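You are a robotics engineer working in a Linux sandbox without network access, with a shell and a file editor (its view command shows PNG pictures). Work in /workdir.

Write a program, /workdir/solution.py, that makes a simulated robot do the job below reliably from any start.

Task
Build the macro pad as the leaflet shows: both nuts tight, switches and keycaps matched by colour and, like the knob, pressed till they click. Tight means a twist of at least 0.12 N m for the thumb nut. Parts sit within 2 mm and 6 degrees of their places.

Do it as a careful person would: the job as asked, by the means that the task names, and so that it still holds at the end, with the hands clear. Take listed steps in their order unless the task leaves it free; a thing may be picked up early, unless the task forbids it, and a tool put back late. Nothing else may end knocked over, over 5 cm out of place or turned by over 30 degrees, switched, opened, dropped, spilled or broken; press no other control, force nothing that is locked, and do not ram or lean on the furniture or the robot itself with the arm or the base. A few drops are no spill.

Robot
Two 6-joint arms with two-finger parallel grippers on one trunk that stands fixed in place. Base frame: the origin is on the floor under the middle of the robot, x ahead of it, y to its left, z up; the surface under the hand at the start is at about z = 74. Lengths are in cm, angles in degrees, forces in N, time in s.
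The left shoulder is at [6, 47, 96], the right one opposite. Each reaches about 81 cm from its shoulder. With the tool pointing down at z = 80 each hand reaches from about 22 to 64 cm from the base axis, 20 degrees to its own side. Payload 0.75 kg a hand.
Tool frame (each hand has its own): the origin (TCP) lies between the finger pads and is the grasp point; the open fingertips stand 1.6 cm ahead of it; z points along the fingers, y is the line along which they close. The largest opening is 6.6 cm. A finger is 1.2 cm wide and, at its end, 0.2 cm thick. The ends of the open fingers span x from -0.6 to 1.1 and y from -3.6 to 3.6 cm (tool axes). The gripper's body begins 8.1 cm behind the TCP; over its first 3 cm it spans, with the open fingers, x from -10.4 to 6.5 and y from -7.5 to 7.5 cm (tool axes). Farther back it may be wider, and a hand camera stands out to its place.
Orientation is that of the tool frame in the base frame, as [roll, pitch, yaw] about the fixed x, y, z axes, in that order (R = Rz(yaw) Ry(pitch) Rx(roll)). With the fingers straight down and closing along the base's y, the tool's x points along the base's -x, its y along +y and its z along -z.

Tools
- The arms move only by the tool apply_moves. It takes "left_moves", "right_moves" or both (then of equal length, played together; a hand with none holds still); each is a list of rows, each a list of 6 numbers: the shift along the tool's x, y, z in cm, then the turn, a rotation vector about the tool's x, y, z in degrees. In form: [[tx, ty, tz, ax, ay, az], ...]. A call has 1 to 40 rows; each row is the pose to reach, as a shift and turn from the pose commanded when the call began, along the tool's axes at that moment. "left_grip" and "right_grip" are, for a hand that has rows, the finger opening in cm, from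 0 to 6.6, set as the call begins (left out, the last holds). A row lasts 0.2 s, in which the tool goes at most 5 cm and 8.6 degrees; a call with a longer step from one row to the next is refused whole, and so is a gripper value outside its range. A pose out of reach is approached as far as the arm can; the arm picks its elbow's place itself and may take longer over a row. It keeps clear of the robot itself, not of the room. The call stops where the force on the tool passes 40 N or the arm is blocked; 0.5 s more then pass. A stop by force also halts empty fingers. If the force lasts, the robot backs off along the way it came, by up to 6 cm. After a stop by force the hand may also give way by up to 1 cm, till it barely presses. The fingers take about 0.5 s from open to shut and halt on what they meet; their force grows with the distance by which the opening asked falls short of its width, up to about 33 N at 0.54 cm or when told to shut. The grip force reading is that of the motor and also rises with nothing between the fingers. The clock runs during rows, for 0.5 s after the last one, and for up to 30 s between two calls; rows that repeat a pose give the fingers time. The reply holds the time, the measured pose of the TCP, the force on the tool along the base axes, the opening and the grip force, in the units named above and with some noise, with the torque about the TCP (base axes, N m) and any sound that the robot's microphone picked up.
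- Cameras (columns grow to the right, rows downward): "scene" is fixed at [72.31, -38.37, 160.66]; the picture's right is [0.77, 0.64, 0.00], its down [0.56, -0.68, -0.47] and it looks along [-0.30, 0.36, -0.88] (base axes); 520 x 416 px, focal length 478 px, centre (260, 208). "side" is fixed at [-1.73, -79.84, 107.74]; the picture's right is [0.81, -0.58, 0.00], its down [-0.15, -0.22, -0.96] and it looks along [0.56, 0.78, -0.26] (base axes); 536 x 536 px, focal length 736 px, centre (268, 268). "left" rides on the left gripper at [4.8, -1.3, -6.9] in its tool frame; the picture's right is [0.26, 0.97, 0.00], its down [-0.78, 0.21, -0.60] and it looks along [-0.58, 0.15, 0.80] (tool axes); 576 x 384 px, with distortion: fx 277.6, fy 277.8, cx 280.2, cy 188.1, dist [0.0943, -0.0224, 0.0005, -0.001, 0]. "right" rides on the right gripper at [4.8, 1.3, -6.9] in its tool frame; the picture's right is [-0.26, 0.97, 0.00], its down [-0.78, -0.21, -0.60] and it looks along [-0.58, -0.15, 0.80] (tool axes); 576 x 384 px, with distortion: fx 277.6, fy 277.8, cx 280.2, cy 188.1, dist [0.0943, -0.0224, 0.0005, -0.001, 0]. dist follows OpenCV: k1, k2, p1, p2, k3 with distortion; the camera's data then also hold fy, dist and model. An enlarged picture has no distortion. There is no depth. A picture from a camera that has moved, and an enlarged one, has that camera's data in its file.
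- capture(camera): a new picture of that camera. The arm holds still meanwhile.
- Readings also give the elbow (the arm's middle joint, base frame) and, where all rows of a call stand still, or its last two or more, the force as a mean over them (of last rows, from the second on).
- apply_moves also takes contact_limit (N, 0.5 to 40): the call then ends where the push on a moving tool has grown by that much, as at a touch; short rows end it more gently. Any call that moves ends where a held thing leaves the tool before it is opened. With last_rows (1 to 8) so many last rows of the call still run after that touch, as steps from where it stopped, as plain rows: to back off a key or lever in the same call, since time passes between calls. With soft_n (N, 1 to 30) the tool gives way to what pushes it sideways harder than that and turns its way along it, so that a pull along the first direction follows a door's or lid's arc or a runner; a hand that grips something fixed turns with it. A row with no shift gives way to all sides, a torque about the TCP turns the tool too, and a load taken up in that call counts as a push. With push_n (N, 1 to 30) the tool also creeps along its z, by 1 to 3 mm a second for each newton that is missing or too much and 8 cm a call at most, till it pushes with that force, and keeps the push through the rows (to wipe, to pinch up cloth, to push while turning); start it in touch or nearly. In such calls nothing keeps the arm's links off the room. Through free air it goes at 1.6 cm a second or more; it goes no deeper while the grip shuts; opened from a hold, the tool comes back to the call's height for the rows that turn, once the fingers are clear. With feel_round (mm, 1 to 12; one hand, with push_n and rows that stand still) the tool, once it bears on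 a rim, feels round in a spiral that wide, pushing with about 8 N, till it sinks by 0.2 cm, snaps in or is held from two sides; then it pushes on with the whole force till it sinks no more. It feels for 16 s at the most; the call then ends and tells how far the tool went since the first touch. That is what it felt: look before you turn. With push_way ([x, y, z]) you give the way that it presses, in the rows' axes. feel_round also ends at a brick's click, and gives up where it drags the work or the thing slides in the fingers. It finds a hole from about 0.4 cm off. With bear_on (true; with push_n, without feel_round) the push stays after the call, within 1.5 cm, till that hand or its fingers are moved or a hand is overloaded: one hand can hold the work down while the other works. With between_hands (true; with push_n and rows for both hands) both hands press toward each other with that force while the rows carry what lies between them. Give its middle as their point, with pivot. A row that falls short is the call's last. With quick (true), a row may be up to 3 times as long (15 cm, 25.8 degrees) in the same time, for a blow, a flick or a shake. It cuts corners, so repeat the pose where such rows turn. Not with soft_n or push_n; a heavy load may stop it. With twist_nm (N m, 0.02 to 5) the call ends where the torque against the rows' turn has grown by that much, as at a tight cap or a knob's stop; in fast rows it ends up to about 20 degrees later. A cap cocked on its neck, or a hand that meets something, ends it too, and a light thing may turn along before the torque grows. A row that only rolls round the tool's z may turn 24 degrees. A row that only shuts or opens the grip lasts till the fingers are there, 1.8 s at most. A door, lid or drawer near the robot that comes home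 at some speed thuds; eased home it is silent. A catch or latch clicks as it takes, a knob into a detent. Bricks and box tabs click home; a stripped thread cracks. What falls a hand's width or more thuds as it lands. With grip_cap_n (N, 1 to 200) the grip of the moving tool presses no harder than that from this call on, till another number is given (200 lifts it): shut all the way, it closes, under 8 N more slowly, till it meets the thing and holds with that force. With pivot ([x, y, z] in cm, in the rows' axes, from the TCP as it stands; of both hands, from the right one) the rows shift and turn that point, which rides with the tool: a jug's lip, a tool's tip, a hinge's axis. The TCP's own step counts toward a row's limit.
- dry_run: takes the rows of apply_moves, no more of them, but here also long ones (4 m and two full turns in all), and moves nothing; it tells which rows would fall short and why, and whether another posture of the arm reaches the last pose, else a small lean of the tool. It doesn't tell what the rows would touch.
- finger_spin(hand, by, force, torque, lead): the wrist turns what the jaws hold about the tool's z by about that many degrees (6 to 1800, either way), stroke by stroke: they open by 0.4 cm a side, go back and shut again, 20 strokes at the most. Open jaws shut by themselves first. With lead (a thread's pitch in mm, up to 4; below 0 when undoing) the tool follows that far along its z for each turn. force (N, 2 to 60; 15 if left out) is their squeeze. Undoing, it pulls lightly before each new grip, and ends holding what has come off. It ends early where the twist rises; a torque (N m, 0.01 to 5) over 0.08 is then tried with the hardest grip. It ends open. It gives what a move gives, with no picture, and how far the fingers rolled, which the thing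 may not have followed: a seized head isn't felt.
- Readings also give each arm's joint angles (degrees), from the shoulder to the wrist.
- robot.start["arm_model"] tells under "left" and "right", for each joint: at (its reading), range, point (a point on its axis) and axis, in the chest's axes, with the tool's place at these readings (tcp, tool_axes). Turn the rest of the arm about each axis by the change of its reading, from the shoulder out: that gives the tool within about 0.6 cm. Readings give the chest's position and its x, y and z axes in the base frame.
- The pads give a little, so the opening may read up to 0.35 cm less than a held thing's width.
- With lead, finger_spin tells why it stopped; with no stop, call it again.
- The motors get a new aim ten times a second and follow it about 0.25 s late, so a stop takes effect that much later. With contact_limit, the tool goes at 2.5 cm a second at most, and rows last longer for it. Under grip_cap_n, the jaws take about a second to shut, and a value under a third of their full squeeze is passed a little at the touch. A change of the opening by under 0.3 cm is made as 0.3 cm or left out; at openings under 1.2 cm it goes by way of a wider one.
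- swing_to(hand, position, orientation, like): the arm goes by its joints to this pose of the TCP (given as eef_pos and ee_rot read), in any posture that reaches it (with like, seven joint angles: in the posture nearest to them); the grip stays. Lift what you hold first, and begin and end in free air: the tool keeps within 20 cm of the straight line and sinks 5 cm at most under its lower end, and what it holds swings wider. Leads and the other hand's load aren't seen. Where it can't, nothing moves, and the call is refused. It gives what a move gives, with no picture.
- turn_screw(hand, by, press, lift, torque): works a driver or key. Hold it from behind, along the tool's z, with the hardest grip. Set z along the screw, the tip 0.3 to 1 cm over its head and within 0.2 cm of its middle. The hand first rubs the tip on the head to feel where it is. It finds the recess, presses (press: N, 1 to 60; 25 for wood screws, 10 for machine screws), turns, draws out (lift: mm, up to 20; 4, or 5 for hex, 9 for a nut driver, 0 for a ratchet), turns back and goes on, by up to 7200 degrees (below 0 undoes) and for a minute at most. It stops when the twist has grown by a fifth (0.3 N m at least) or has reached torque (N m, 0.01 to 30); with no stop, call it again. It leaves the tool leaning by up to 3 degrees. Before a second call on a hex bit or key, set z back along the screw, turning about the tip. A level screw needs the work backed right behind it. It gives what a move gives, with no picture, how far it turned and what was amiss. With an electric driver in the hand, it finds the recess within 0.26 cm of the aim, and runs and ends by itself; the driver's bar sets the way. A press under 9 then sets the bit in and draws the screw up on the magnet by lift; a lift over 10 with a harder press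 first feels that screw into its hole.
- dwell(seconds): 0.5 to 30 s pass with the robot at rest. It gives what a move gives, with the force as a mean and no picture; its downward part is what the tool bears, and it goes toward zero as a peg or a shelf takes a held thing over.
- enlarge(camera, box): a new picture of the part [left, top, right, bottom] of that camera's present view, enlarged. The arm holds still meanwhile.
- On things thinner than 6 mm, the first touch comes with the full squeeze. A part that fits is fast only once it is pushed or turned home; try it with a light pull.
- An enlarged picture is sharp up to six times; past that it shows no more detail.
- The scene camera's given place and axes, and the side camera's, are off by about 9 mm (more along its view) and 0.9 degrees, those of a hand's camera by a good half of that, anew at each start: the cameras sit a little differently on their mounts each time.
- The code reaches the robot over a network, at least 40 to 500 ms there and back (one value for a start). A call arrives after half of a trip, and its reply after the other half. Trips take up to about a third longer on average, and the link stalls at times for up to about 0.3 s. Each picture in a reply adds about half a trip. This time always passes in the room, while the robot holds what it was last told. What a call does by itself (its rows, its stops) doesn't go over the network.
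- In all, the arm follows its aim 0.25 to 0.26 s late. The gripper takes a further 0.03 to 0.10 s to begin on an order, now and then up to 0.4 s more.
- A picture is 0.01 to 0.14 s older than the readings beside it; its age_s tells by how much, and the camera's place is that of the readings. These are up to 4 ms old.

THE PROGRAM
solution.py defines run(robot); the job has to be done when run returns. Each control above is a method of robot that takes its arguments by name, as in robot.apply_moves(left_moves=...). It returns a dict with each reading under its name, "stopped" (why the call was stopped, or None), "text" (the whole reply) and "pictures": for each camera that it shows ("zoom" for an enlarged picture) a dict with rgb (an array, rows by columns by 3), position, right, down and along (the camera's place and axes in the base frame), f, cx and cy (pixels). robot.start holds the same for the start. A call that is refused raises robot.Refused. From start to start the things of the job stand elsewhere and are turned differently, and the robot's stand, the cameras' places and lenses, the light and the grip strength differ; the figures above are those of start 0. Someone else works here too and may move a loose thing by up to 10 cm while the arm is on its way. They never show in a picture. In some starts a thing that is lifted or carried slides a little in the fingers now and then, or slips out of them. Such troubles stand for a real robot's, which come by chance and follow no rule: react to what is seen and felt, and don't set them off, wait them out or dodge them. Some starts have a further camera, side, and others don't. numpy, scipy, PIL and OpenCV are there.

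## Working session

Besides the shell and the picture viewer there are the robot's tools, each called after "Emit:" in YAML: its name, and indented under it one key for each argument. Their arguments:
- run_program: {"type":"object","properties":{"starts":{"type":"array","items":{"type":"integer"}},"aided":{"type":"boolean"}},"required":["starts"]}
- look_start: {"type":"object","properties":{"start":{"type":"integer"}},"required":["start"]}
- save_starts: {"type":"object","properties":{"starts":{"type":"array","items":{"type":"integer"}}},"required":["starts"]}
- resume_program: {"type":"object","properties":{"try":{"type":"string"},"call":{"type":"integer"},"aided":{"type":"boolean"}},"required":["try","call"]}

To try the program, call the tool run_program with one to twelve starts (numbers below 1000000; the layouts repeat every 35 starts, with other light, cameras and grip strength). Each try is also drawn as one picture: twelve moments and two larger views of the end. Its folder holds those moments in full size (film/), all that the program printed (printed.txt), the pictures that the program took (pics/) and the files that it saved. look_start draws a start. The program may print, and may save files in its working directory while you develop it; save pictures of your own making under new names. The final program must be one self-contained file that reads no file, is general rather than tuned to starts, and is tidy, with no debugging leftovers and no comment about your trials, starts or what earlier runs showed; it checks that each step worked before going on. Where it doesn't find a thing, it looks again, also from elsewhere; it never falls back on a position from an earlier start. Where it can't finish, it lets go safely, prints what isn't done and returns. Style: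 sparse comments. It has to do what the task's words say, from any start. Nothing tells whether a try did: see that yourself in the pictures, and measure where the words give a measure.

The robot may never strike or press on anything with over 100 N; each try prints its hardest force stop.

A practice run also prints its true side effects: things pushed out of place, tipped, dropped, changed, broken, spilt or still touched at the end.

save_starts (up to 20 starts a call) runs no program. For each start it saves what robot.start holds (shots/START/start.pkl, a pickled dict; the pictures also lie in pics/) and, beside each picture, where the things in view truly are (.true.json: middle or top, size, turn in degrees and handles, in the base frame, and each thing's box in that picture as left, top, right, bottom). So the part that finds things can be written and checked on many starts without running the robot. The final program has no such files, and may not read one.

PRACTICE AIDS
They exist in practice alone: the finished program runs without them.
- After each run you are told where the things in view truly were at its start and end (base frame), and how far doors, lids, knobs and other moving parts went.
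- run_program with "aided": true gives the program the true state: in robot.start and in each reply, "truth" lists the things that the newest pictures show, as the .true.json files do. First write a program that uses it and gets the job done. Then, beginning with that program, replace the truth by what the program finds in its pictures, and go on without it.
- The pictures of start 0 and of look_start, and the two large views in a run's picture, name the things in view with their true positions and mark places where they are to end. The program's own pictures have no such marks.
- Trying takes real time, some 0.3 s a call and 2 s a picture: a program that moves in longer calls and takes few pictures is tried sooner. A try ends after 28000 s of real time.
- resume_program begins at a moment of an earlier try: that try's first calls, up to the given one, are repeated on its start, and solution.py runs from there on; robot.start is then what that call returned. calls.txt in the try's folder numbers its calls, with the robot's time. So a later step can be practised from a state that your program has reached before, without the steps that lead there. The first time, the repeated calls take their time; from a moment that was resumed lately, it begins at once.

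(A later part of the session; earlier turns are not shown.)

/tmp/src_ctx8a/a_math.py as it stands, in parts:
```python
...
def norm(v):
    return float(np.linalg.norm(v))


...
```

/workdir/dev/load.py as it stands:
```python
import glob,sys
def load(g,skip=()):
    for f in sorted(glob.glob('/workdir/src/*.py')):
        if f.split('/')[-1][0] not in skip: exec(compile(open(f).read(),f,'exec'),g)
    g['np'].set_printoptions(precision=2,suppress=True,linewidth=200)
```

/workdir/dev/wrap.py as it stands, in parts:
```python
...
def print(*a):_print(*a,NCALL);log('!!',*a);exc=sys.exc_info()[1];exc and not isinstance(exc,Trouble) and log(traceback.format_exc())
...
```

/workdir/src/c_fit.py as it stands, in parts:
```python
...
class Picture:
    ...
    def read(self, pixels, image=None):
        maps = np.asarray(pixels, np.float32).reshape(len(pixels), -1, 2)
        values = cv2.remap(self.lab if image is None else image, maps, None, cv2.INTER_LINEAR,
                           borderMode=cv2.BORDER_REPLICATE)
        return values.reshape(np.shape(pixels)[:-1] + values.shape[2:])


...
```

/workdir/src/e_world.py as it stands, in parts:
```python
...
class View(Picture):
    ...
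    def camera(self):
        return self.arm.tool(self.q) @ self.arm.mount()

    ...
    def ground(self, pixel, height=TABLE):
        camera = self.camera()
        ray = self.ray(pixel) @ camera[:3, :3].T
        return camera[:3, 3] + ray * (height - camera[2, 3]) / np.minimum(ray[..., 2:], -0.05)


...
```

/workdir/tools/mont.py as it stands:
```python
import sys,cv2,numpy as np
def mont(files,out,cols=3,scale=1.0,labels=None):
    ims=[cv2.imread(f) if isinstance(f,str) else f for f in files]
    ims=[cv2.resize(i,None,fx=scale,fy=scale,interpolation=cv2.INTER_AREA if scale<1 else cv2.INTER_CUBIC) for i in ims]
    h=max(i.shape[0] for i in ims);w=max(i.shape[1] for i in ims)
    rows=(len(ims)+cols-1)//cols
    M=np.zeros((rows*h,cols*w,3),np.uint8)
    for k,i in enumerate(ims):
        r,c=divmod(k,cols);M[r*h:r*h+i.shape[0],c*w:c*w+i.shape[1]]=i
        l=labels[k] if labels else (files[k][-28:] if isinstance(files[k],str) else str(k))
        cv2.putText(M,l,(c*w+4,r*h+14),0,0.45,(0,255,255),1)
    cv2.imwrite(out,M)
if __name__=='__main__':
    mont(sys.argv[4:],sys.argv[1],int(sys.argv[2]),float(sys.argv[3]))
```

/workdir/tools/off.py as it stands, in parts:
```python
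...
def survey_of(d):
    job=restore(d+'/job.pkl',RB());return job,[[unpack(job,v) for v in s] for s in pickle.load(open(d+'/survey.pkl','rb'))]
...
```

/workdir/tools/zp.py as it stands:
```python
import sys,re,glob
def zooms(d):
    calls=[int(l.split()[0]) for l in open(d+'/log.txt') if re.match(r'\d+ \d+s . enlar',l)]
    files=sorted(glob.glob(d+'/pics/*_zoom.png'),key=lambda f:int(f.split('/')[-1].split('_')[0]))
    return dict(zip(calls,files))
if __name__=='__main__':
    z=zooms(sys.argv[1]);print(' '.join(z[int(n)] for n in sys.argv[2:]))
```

View /workdir/view/a.png

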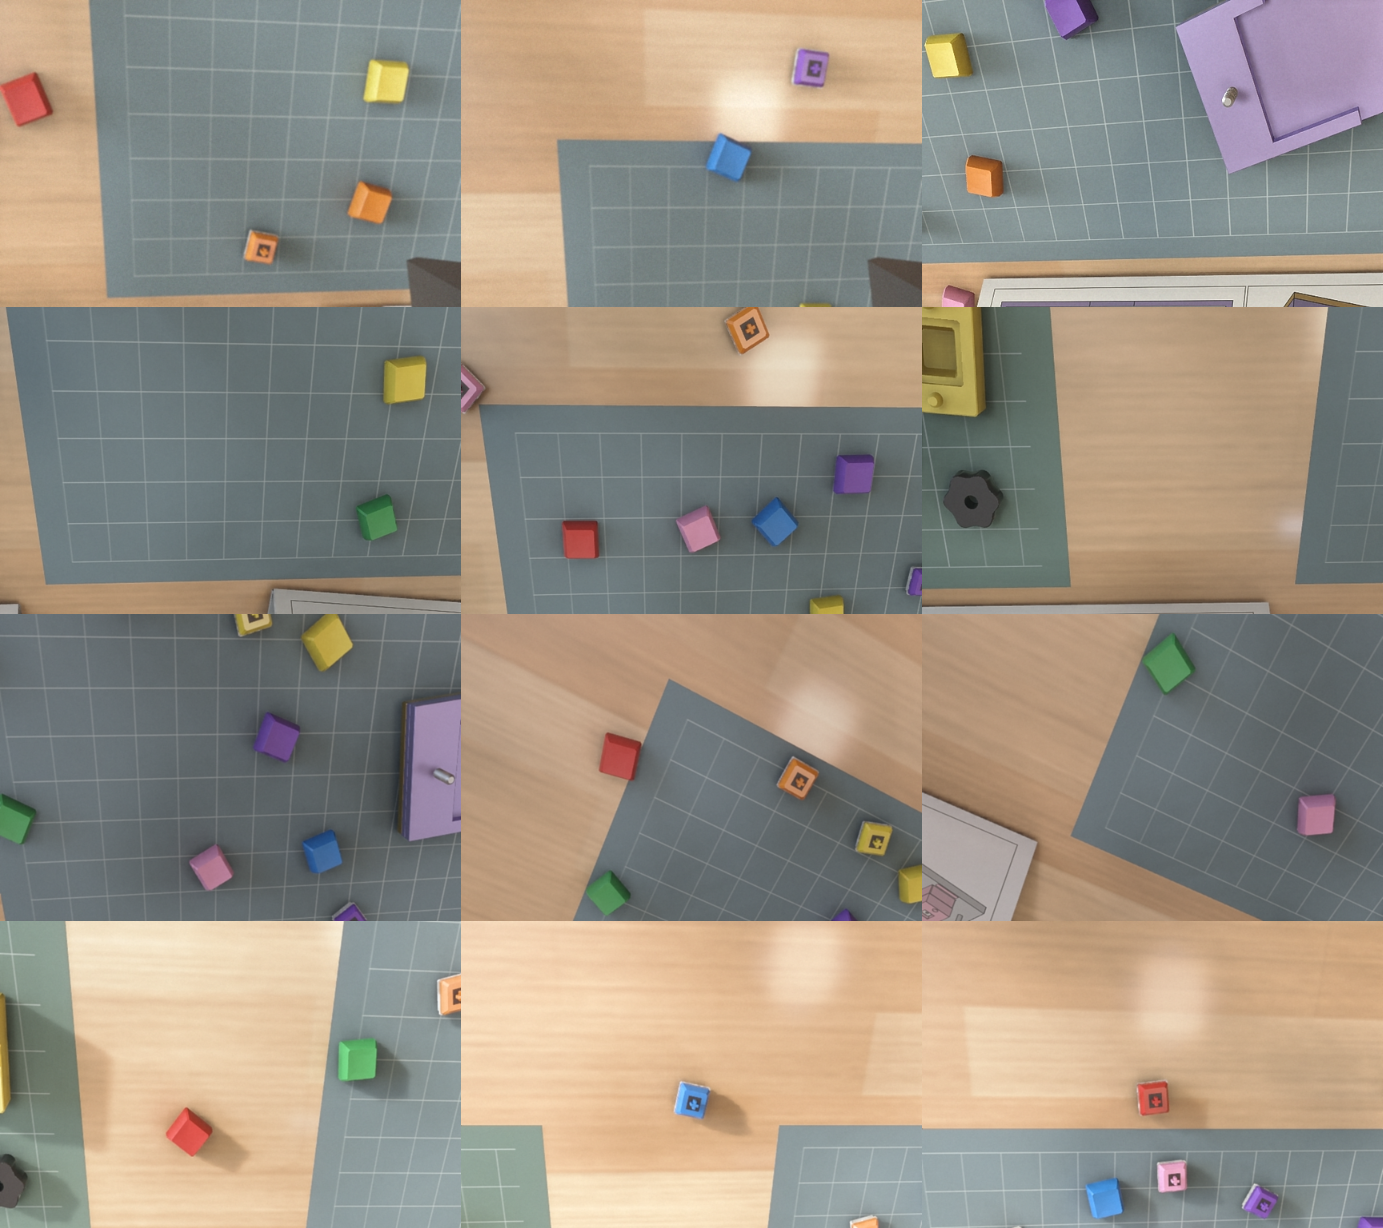

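```bash
cd /workdir && cat > /tmp/t4.py <<'E'
exec(open('/workdir/tools/off.py').read())
ims=[]
for d in ('037_start89','037_start92','038_start120','038_start116'):
    job,S=survey_of('runs/'+d);k=max((t for t in job.loose if t.kind=='knob'),key=lambda t:t.score)
    V=[v for s in S for v in s];V.sort(key=lambda v:norm(v.ground(v.size/2)-k.place+(5,0,0)))
    for v in V[:2]:ims.append(cv2.resize(v.rgb[...,::-1],None,fx=.7,fy=.7));print('  ',v.camera()[:3,3])
cv2.imwrite('view/a.png',np.vstack([np.hstack(ims[k:k+4]) for k in range(0,8,4)]))
E
python /tmp/t4.py
```

```text
   [ 48.35 -21.77 107.36]
   [ 42.86 -19.09 110.09]
   [ 48.07 -20.91 106.59]
   [ 42.51 -18.29 109.22]
   [ 52.08 -26.95 107.63]
   [ 50.25 -20.11 108.5 ]
   [ 48.38 -20.56 106.71]
   [ 51.13 -33.1  108.88]
```

View /workdir/view/a.png

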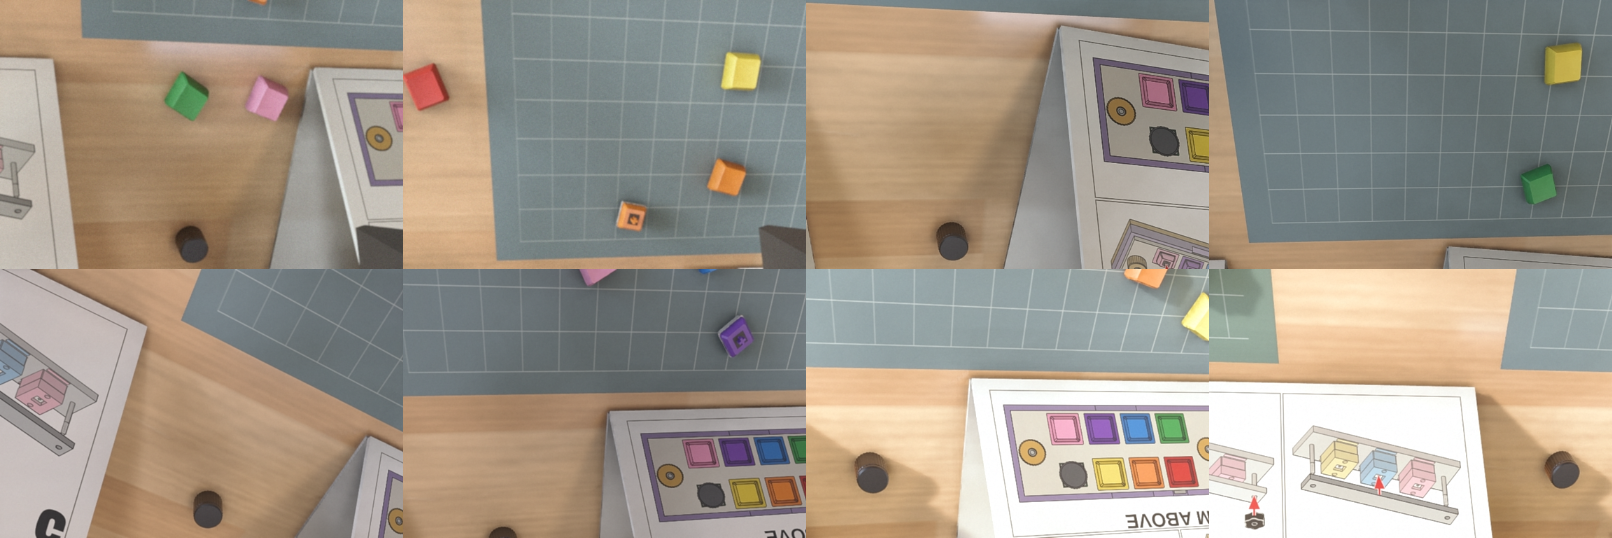

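```bash
cd /workdir && ls && wc -l src/*.py && cat tools/build.py
```

```text
dev
pics
runs
shots
solution.py
src
start0
tools
view
   88 src/a_math.py
  174 src/b_shapes.py
  177 src/c_fit.py
  232 src/d_arm.py
  148 src/e_world.py
  100 src/f_move.py
  360 src/g_find.py
  302 src/h_handle.py
  120 src/i_tow.py
  254 src/j_build.py
 1955 total
import glob,re
s='\n\n\n'.join(open(f).read().strip('\n') for f in sorted(glob.glob('/workdir/src/*.py')))+'\n'
assert 'log(' not in s.replace('np.log(','') and 'NCALL' not in s
compile(s,'solution.py','exec');open('/workdir/solution.py','w').write(s);print(len(s.splitlines()),'lines; longest',max(map(len,s.splitlines())))
```

```bash
cd /workdir && cat src/a_math.py src/b_shapes.py src/c_fit.py
```

```text
import copy
import functools
import itertools

import cv2
import numpy as np
from scipy.ndimage import maximum_filter
from scipy.spatial import ConvexHull
from scipy.spatial.transform import Rotation

TABLE = 74.0
UP = np.array([0.0, 0.0, 1.0])


# ---------------------------------------------------------------- geometry

def turn(vector):
    return cv2.Rodrigues(np.radians(np.asarray(vector, float)))[0]


def turn_of(R):
    return np.degrees(Rotation.from_matrix(R[:3, :3]).as_rotvec())


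def frame(p=(0, 0, 0), R=None):
    M = np.eye(4)
    M[:3, 3] = p
    if R is not None:
        M[:3, :3] = R[:3, :3]
    return M


def flat(x, y, z=TABLE, yaw=0.0):
    return frame((x, y, z), turn((0, 0, yaw)))


def lifted(M, height):
    return frame((0, 0, height)) @ M


def inv(M):
    return frame(-M[:3, :3].T @ M[:3, 3], M[:3, :3].T)


def apply(M, points):
    return np.asarray(points, float) @ M[:3, :3].T + M[:3, 3]


def step(six):
    return frame(six[:3], turn(six[3:]))


def gap(A, B):
    """Shift and turn from A to B, in A's axes."""
    D = inv(A) @ B
    return np.r_[D[:3, 3], turn_of(D)]


def yaw_of(M):
    return np.degrees(np.arctan2(M[1, 0] - M[0, 1], M[0, 0] + M[1, 1]))


def tilt_of(M):
    return np.degrees(np.arccos(np.clip(M[2, 2], -1, 1)))


def wrap(angle, period=360.0):
    return (angle + period / 2) % period - period / 2


def norm(v):
    return float(np.linalg.norm(v))


def unit(v):
    v = np.asarray(v, float)
    return v / (np.linalg.norm(v, axis=-1, keepdims=True) + 1e-12)


def planar(points):
    """Places on the table, as complex numbers."""
    return np.asarray(points)[..., 0] + 1j * np.asarray(points)[..., 1]


def margin(spots, centre, axis, half):
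    """Distance of planar spots from a rectangle."""
    local = (spots - centre) / axis
    return np.hypot(np.maximum(np.abs(local.real) - half[0], 0), np.maximum(np.abs(local.imag) - half[1], 0))
# ---------------------------------------------------------------- shapes of the parts

class Shape:
    """Edges with the normals of their two faces, and convex solids that hide what is behind."""

    def __init__(self):
        self.edges, self.solids, self.arrays = [], [], None
        self.points = np.zeros((0, 3))

    def table(self):
        if self.arrays is None:
            self.arrays = [np.array(column) for column in zip(*self.edges)]
        return self.arrays

    def line(self, a, b, n1=UP, n2=UP, sharp=True):
        self.edges.append((np.array(a, float), np.array(b, float), n1, n2, sharp))

    def paint(self, ring, normal=UP):
        for a, b in zip(ring, np.roll(ring, -1, 0)):
            self.line(a, b, normal, normal)
        return self

    def solid(self, *rings):
        planes = ConvexHull(np.vstack(rings)).equations
        self.solids.append(np.unique(planes.round(5), axis=0))
        self.points = np.vstack([self.points, *rings])
        return self

    def body(self, *rings, convex=True, foot=True):
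        """A body through rings that run anticlockwise, from the bottom up."""
        sides = [unit(np.cross(np.roll(lo + hi, -1, 0) - lo - hi, hi - lo)) for lo, hi in zip(rings, rings[1:])]
        faces = [np.tile(-UP, (len(rings[0]), 1)), *sides, np.tile(UP, (len(rings[0]), 1))]
        for k, ring in enumerate(rings):
            for i, (a, b) in enumerate(zip(ring, np.roll(ring, -1, 0))):
                if k or foot:
                    self.line(a, b, faces[k][i], faces[k + 1][i], faces[k][i] @ faces[k + 1][i] < 0.95)
                if k < len(sides):
                    self.line(a, rings[k + 1][i], sides[k][i - 1], sides[k][i], sides[k][i - 1] @ sides[k][i] < 0.8)
        return self.solid(*rings) if convex else self

    def joined(self, other, pose, own=True, new=True):
        """Both shapes as one, with the edges of this one, of the new one, or both."""
        shape, R = Shape(), pose[:3, :3]
        edges = [(apply(pose, a), apply(pose, b), R @ n1, R @ n2, sharp) for a, b, n1, n2, sharp in other.edges]
        shape.edges = self.edges * own + edges * new
        shape.solids = self.solids + [planes @ inv(pose) for planes in other.solids]
        shape.points = np.vstack([self.points, apply(pose, other.points)])
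        return shape

    def distance(self, points):
        return np.min([(points @ planes[:, :3].T + planes[:, 3]).max(-1) for planes in self.solids], 0)


def polygon(corners, z):
    return np.array([(x, y, z) for x, y in corners], float)


def oblong(x0, x1, y0, y1, z):
    return polygon([(x0, y0), (x1, y0), (x1, y1), (x0, y1)], z)


def square(half, z, at=(0, 0), cut=0.0):
    h, c = half, half - cut
    corners = [(-c, -h), (c, -h), (h, -c), (h, c), (c, h), (-c, h), (-h, c), (-h, -c)]
    return polygon(corners if cut else corners[::2], z) + (*at, 0)


def circle(radius, z, at=(0, 0), sides=24):
    angles = np.linspace(0, 2 * np.pi, sides, endpoint=False)
    return polygon(zip(at[0] + radius * np.cos(angles), at[1] + radius * np.sin(angles)), z)


SEATS = {'red': (-3.9, 1.6), 'orange': (-1.3, 1.6), 'yellow': (1.3, 1.6), 'green': (-3.9, -1.6),
         'blue': (-1.3, -1.6), 'purple': (1.3, -1.6), 'pink': (3.9, -1.6)}
ENCODER, STUDS = (3.9, 1.6), ((-6.4, 0.0), (6.4, 0.0))
FLOOR, RIM, DECK, STUD_TOP = 1.2, 1.8, 2.3, 3.3
PAD_X, TIP_Z = 0.36, 1.665


def case_shape():
    long, wide, x, y, notch, usb = 7.8, 3.3, 5.36, 2.66, 1.51, (-4.07, -2.95)
    shape = Shape().body(oblong(-long, long, -wide, wide, 0.2), oblong(-long, long, -wide, wide, 0.79))
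    shape.solid(oblong(-long, long, -wide, wide, 0.2), oblong(-long, long, -wide, wide, FLOOR))
    for wall in ([(-long, -wide), (-notch, -wide), (-notch, -y), (-x, -y), (-x, y), (usb[0], y), (usb[0], wide), (-long, wide)],
                 [(usb[1], y), (-notch, y), (-notch, wide), (usb[1], wide)],
                 [(long, wide), (notch, wide), (notch, y), (x, y), (x, -y), (notch, -y), (notch, -wide), (long, -wide)]):
        shape.body(polygon(wall, FLOOR), polygon(wall, RIM), convex=False)
    for block in ((-long, -x, -wide, wide), (x, long, -wide, wide), (-long, -notch, -wide, -y), (notch, long, -wide, -y),
                  (notch, long, y, wide), (usb[1], -notch, y, wide), (-long, usb[0], y, wide)):
        shape.solid(oblong(*block, 0.2), oblong(*block, RIM))
    for x0, x1, side in ((-notch, notch, wide), (-notch, notch, -wide), (*usb, wide)):
        shape.line((x0, side, FLOOR), (x1, side, FLOOR))
    for at in STUDS:
        shape.body(circle(0.25, RIM, at, 12), circle(0.25, 3.18, at, 12), circle(0.15, STUD_TOP, at, 12))
    return shape


def encoder_shape():
    shape = Shape().body(square(0.66, 0.5, ENCODER), square(0.66, 1.17, ENCODER))
    return shape.body(circle(0.3, 1.17, ENCODER, 16), circle(0.3, 2.45, ENCODER, 16), circle(0.22, 2.57, ENCODER, 16))


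def board_shape():
    shape = encoder_shape().body(oblong(-5.3, 5.3, -2.6, 2.6, 0.03), oblong(-5.3, 5.3, -2.6, 2.6, 0.5))
    for x, y in SEATS.values():
        for dx, dy in ((0.4, 0), (0, 0.4), (-0.4, 0), (0, -0.4)):
            shape.paint(circle(0.135, 0.5, (x + dx, y + dy), 8))
    return shape.body(oblong(-3.94, -3.12, 2.6, 3.06, 0.06), oblong(-3.94, -3.12, 2.6, 3.06, 0.28))


def plate_shape():
    shape = Shape().body(oblong(-7.4, 7.4, -2.9, 2.9, 0.015), oblong(-7.4, 7.4, -2.9, 2.9, 0.5))
    for at in SEATS.values():
        shape.paint(square(1.09, 0.5, at))
    for at in STUDS:
        shape.paint(circle(0.288, 0.5, at, 12))
    return shape.paint(square(0.82, 0.5, ENCODER))


def hollows_shape():
    """The edges that show inside the plate's holes."""
    shape = Shape()
    for at, half in [(at, 0.72) for at in SEATS.values()] + [(ENCODER, 0.82)]:
        top, foot = square(half, DECK, at), square(half, RIM, at)
        shape.paint(top).paint(foot).paint(square(half, RIM - 0.1, at))
        for a, b in zip(top, foot):
            shape.line(a, b)
    return shape


def stem_shape():
    a, t = 0.2, 0.065
    cross = [(a, -t), (a, t), (t, t), (t, a), (-t, a), (-t, t), (-a, t), (-a, -t), (-t, -t), (-t, -a), (t, -a), (t, -t)]
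    shape = Shape().body(polygon(cross, 1.15), polygon(cross, 1.5), convex=False, foot=False)
    shape.solid(oblong(-a, a, -t, t, 1.15), oblong(-a, a, -t, t, 1.5)).solid(oblong(-t, t, -a, a, 1.15), oblong(-t, t, -a, a, 1.5))
    return shape.paint(square(0.341, 1.155))


def switch_shape():
    shape = stem_shape().body(square(0.6, 0, cut=0.045), square(0.7, 0.11, cut=0.055), square(0.7, 0.485, cut=0.055))
    shape.body(square(0.78, 0.485), square(0.78, 0.595))
    return shape.body(square(0.757, 0.595, cut=0.085), square(0.757, 0.85, cut=0.085), square(0.59, 1.15, cut=0.085))


def cap_shape():
    shape = Shape().body(square(0.9, 0.02, cut=0.077), square(0.9, 0.47, cut=0.077), square(0.707, 1.15, cut=0.072))
    return shape.paint(square(0.765, 0.02, cut=0.07), -UP).paint(square(0.4, 0.04, cut=0.08), -UP)


def nut_shape():
    shape = Shape().body(circle(0.89, 0.05), circle(0.89, 0.925), circle(0.844, 1.0))
    return shape.paint(circle(0.289, 1.0, sides=12)).paint(circle(0.37, 0.05, sides=12), -UP)


def knob_shape():
    shape = Shape().body(circle(0.95, 0.05), circle(0.95, 1.28)).paint(circle(0.39, 0.05, sides=12), -UP)
    return shape.body(circle(0.925, 1.28), circle(0.925, 1.46), circle(0.848, 1.55), foot=False)


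def finger_shape(opening, extra=0.0):
    shape, grow = Shape(), np.array([-extra, extra])
    for side in (1, -1):
        root, tip = (sorted(side * (opening / 2 + grow + y)) for y in ((0.551, 2.781), (-0.004, 0.175)))
        shape.body(oblong(*grow + (-2.158, 1.997), *root, -4.1), oblong(*grow + (-0.132, 0.862), *tip, TIP_Z + extra))
    shape.edges = [(*edge[:4], False) for edge in shape.edges if max(edge[0][2], edge[1][2]) > 0]
    return shape


SHAPES = {'case': case_shape(), 'board': board_shape(), 'plate': plate_shape(), 'switch': switch_shape(),
          'cap': cap_shape(), 'nut': nut_shape(), 'knob': knob_shape(), 'stem': stem_shape(),
          'tray': Shape().solid(oblong(-6.5, 6.5, -12.2, 12.2, 0), oblong(-6.5, 6.5, -12.2, 12.2, 1.3))}
BENEATH = hollows_shape().joined(SHAPES['case'], np.eye(4)).joined(encoder_shape(), frame(FLOOR * UP))


# ---------------------------------------------------------------- fitting shapes to pictures

class Picture:
    def __init__(self, data):
        self.rgb = np.ascontiguousarray(data['rgb'])
        self.f, self.c = data['f'], np.array([data['cx'], data['cy']]) - 0.5
        self.size = np.array(self.rgb.shape[1::-1])
        gain = np.clip(150 / (np.percentile(self.rgb[::4, ::4].max(2), 80) + 1), 1, 3)
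        smooth = cv2.GaussianBlur(np.minimum(self.rgb * np.float32(gain / 255), 1), (0, 0), 0.7)
        self.lab = cv2.cvtColor(smooth, cv2.COLOR_RGB2Lab)
        self.blockers, self.known, self.maps = [], [], {}

    def project(self, points):
        return self.f * points[..., :2] / np.maximum(points[..., 2:], 0.1) + self.c

    def ray(self, pixel):
        pixel = np.asarray(pixel, float)
        return np.concatenate([(pixel - self.c) / self.f, np.ones(pixel.shape[:-1] + (1,))], -1)

    def inside(self, pixels, margin=0):
        return np.all((pixels >= margin) & (pixels <= self.size - 1 - margin), -1)

    def read(self, pixels, image=None):
        maps = np.asarray(pixels, np.float32).reshape(len(pixels), -1, 2)
        values = cv2.remap(self.lab if image is None else image, maps, None, cv2.INTER_LINEAR,
                           borderMode=cv2.BORDER_REPLICATE)
        return values.reshape(np.shape(pixels)[:-1] + values.shape[2:])


def hidden(points, blockers, slack=0.03):
    """Which points (camera frame) lie behind one of the (shape, pose) pairs."""
    out = np.zeros(len(points), bool)
    for shape, pose in blockers:
        back = inv(pose)
        eye, rays = back[:3, 3], points @ back[:3, :3].T
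        for planes in shape.solids:
            room = -(planes[:, :3] @ eye + planes[:, 3] + slack)
            rate = rays @ planes[:, :3].T
            hit = room / np.where(np.abs(rate) < 1e-9, 1e-9, rate)
            enter = np.where(rate < 0, hit, 0).max(1)
            leave = np.where(rate >= 0, hit, 1).min(1)
            out |= enter < np.minimum(leave, 1)
    return out


def outline(pic, shape, pose, spacing=5.0, blockers=()):
    """Sample points on the edges that the picture should show, with their edge's number."""
    a, b, n1, n2, sharp = shape.table()
    eye = inv(pose)[:3, 3]
    sight = unit(eye - (a + b) / 2)
    f1, f2 = (n1 * sight).sum(1), (n2 * sight).sum(1)
    shown = np.flatnonzero((np.maximum(f1, f2) > np.where(sharp, 0.08, 0)) & (sharp | (f1 * f2 <= 0)))
    length = np.linalg.norm(pic.project(apply(pose, a[shown])) - pic.project(apply(pose, b[shown])), axis=1)
    total = np.cumsum(np.minimum(length, 3000))
    marks = np.arange(spacing / 2, total[-1] if len(total) else 0, spacing)
    slot = np.searchsorted(total, marks)
    edge = shown[slot]
    share = (total[slot] - marks) / np.minimum(length, 3000)[slot]
    points = a[edge] + (b - a)[edge] * share[:, None]
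    seen = apply(pose, points)
    keep = pic.inside(pic.project(seen), 3) & (seen[:, 2] > 1)
    keep[keep] = ~hidden(seen[keep], [(shape, pose), *pic.blockers, *blockers])
    return points[keep], unit(b - a)[edge[keep]], edge[keep]


def across(pic, pose, points, tangents):
    pixels = pic.project(apply(pose, points))
    along = unit(pic.project(apply(pose, points + 0.01 * tangents)) - pixels)
    return pixels, along, np.c_[-along[:, 1], along[:, 0]]


def find_edges(pic, pixels, along, normal, reach, count=3):
    """The strongest colour steps across each sample: their offsets and strengths."""
    stride = max(1.0, reach / 14)
    offsets = np.arange(-np.ceil(reach / stride) - 2, np.ceil(reach / stride) + 3) * stride
    grid = (pixels[:, None, None] + offsets[None, :, None, None] * normal[:, None, None]
            + np.array([-2.0, 0, 2.0])[None, None, :, None] * along[:, None, None])
    profile = pic.read(grid).mean(2) * (0.8, 1, 1)
    slope = np.linalg.norm(profile[:, 2:] - profile[:, :-2], axis=2)
    left, mid, right = slope[:, :-2], slope[:, 1:-1], slope[:, 2:]
    peak = np.where((mid >= left) & (mid > right), mid, 0)
    fine = offsets[2:-2] + stride * np.clip(0.5 * (left - right) / np.minimum(left + right - 2 * mid, -1e-6), -0.5, 0.5)
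    best = np.argsort(-peak, 1)[:, :count]
    return np.take_along_axis(fine, best, 1), np.take_along_axis(peak, best, 1)


class Fit:
    def __init__(self, pose, info=None, score=0.0, count=0):
        self.pose, self.info, self.score, self.count = pose, info, score, count

    def turned(self, angle):
        both = np.kron(np.eye(2), turn((0, 0, angle)))
        return Fit(self.pose @ flat(0, 0, 0, angle), both.T @ self.info @ both, self.score, self.count)


def fit(pic, shape, pose, spread, reach=0.3, blockers=(), prior=None, spacing=5.0):
    """Refine a pose (camera frame). Spread: how far it may lie from the prior, in its own axes."""
    prior = pose if prior is None else prior
    stiff = np.diag(1 / np.asarray(spread, float) ** 2)
    scale = pic.f / norm(pose[:3, 3])
    last = max(2.5, 0.035 * scale)
    span = max(reach * scale, last)
    for span in np.geomspace(span, last, 2 + int(np.log(span / last) / 0.45)):
        points, tangents, _ = outline(pic, shape, pose, spacing, blockers)
        if len(points) < 12:
            return Fit(pose)
        pixels, along, normal = across(pic, pose, points, tangents)
        offset, strength = find_edges(pic, pixels, along, normal, span)
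        trust = strength ** 2 / (strength ** 2 + 9.0) * (strength / (strength.max(1, keepdims=True) + 1e-6)) ** 0.5
        target = (pixels * normal).sum(1)[:, None] + offset
        for width in np.array([0.6, 0.45, 0.35, 0.3]) * span:
            seen = apply(pose, points)
            miss = target - (pic.project(seen) * normal).sum(1)[:, None]
            weight = trust * np.exp(-0.5 * (miss / width) ** 2)
            weight = weight / (weight.sum(1, keepdims=True) + 0.15)
            pull = pic.f / seen[:, 2:] * np.c_[normal, -(normal * seen[:, :2]).sum(1) / seen[:, 2]] @ pose[:3, :3]
            J = np.c_[pull, np.radians(np.cross(points, pull))]
            noise = (2.0 * width) ** 2 * max(1.0, len(points) / 150)
            info = (J * weight.sum(1)[:, None]).T @ J / noise
            push = J.T @ (weight * miss).sum(1) / noise + stiff @ gap(pose, prior)
            pose = pose @ step(np.linalg.solve(info + stiff, push))
    match = (trust * np.exp(-0.5 * (miss / (0.5 * last)) ** 2)).max(1)
    return Fit(pose, info, float(match.mean()), len(points))


def cells(pic, shape, pose, shrink, spacing, blockers=()):
    """Direction, row and column of an outline's samples in the edge maps."""
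    pixels, _, normal = across(pic, pose, *outline(pic, shape, pose, spacing * shrink, blockers)[:2])
    u, v = np.round((pixels + 0.5) / shrink - 0.5).astype(int).T
    return np.round(np.arctan2(normal[:, 1], normal[:, 0]) * 8 / np.pi).astype(int) % 8, v, u


def known_edges(pic, shrink):
    known = np.zeros((8, *(pic.size[::-1] // shrink).astype(int) + 2), bool)
    for shape, pose in pic.known:
        known[cells(pic, shape, pose, shrink, 0.8)] = True
    return maximum_filter(known, 3, mode='wrap')


def edge_maps(pic, shrink):
    """Edge strength across each of eight directions, saturated and widened; edges of known things are left out."""
    small = cv2.resize(pic.lab, None, fx=1 / shrink, fy=1 / shrink, interpolation=cv2.INTER_AREA) * np.float32((0.8, 1, 1))
    gx, gy = (cv2.Sobel(small, cv2.CV_32F, *d, scale=0.25) for d in ((1, 0), (0, 1)))
    xx, xy, yy = (gx * gx).sum(2), (gx * gy).sum(2), (gy * gy).sum(2)
    maps = []
    for angle in np.arange(8) * np.pi / 8:
        power = xx * np.cos(angle) ** 2 + xy * np.sin(2 * angle) + yy * np.sin(angle) ** 2
        share = (power / (xx + yy + 1e-6)) ** 3
        maps.append(cv2.GaussianBlur((share * power / (power + 30)).astype(np.float32), (0, 0), 0.8))
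    return np.array(maps) * (1 - np.float32(0.75) * known_edges(pic, shrink)[:, :len(small), :small.shape[1]])


def search(pic, shape, poses, radius, spread, grain=0.1, tries=3, blockers=()):
    """Slide the outlines of the poses over the picture; refine the best places. Best fit first."""
    scale = pic.f / norm(poses[0][:3, 3])
    shrink = max(1.0, round(2 * grain * scale) / 2)
    n = int(np.ceil(radius * scale / shrink))
    if shrink not in pic.maps:
        pic.maps[shrink] = edge_maps(pic, shrink)
    maps = np.pad(pic.maps[shrink], ((0, 0), (n + 1, n + 1), (n + 1, n + 1)))
    windows = np.lib.stride_tricks.sliding_window_view(maps, (2 * n + 1, 2 * n + 1), (1, 2))
    peaks = []
    for pose in poses:
        way, v, u = cells(pic, shape, pose, shrink, 2.5, blockers)
        if len(way) < 12:
            continue
        score = windows[way, v + 1, u + 1].mean(0)
        rows, columns = np.nonzero(score >= cv2.dilate(score, np.ones((5, 5))))
        for k in np.argsort(-score[rows, columns])[:tries]:
            sight = pic.ray(pic.project(pose[:3, 3]) + shrink * (np.array([columns[k], rows[k]]) - n))
            peaks.append((score[rows[k], columns[k]], len(way), frame(unit(sight) * norm(pose[:3, 3]), pose)))
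    usual = np.median([peak[1] for peak in peaks] or [1])
    peaks.sort(key=lambda peak: -peak[0] * min(1, peak[1] / usual))
    fits = [fit(pic, shape, pose, spread, 2.5 * grain, blockers) for _, _, pose in peaks[:tries]]
    return sorted(fits, key=lambda f: -f.score) or [Fit(poses[0])]
```

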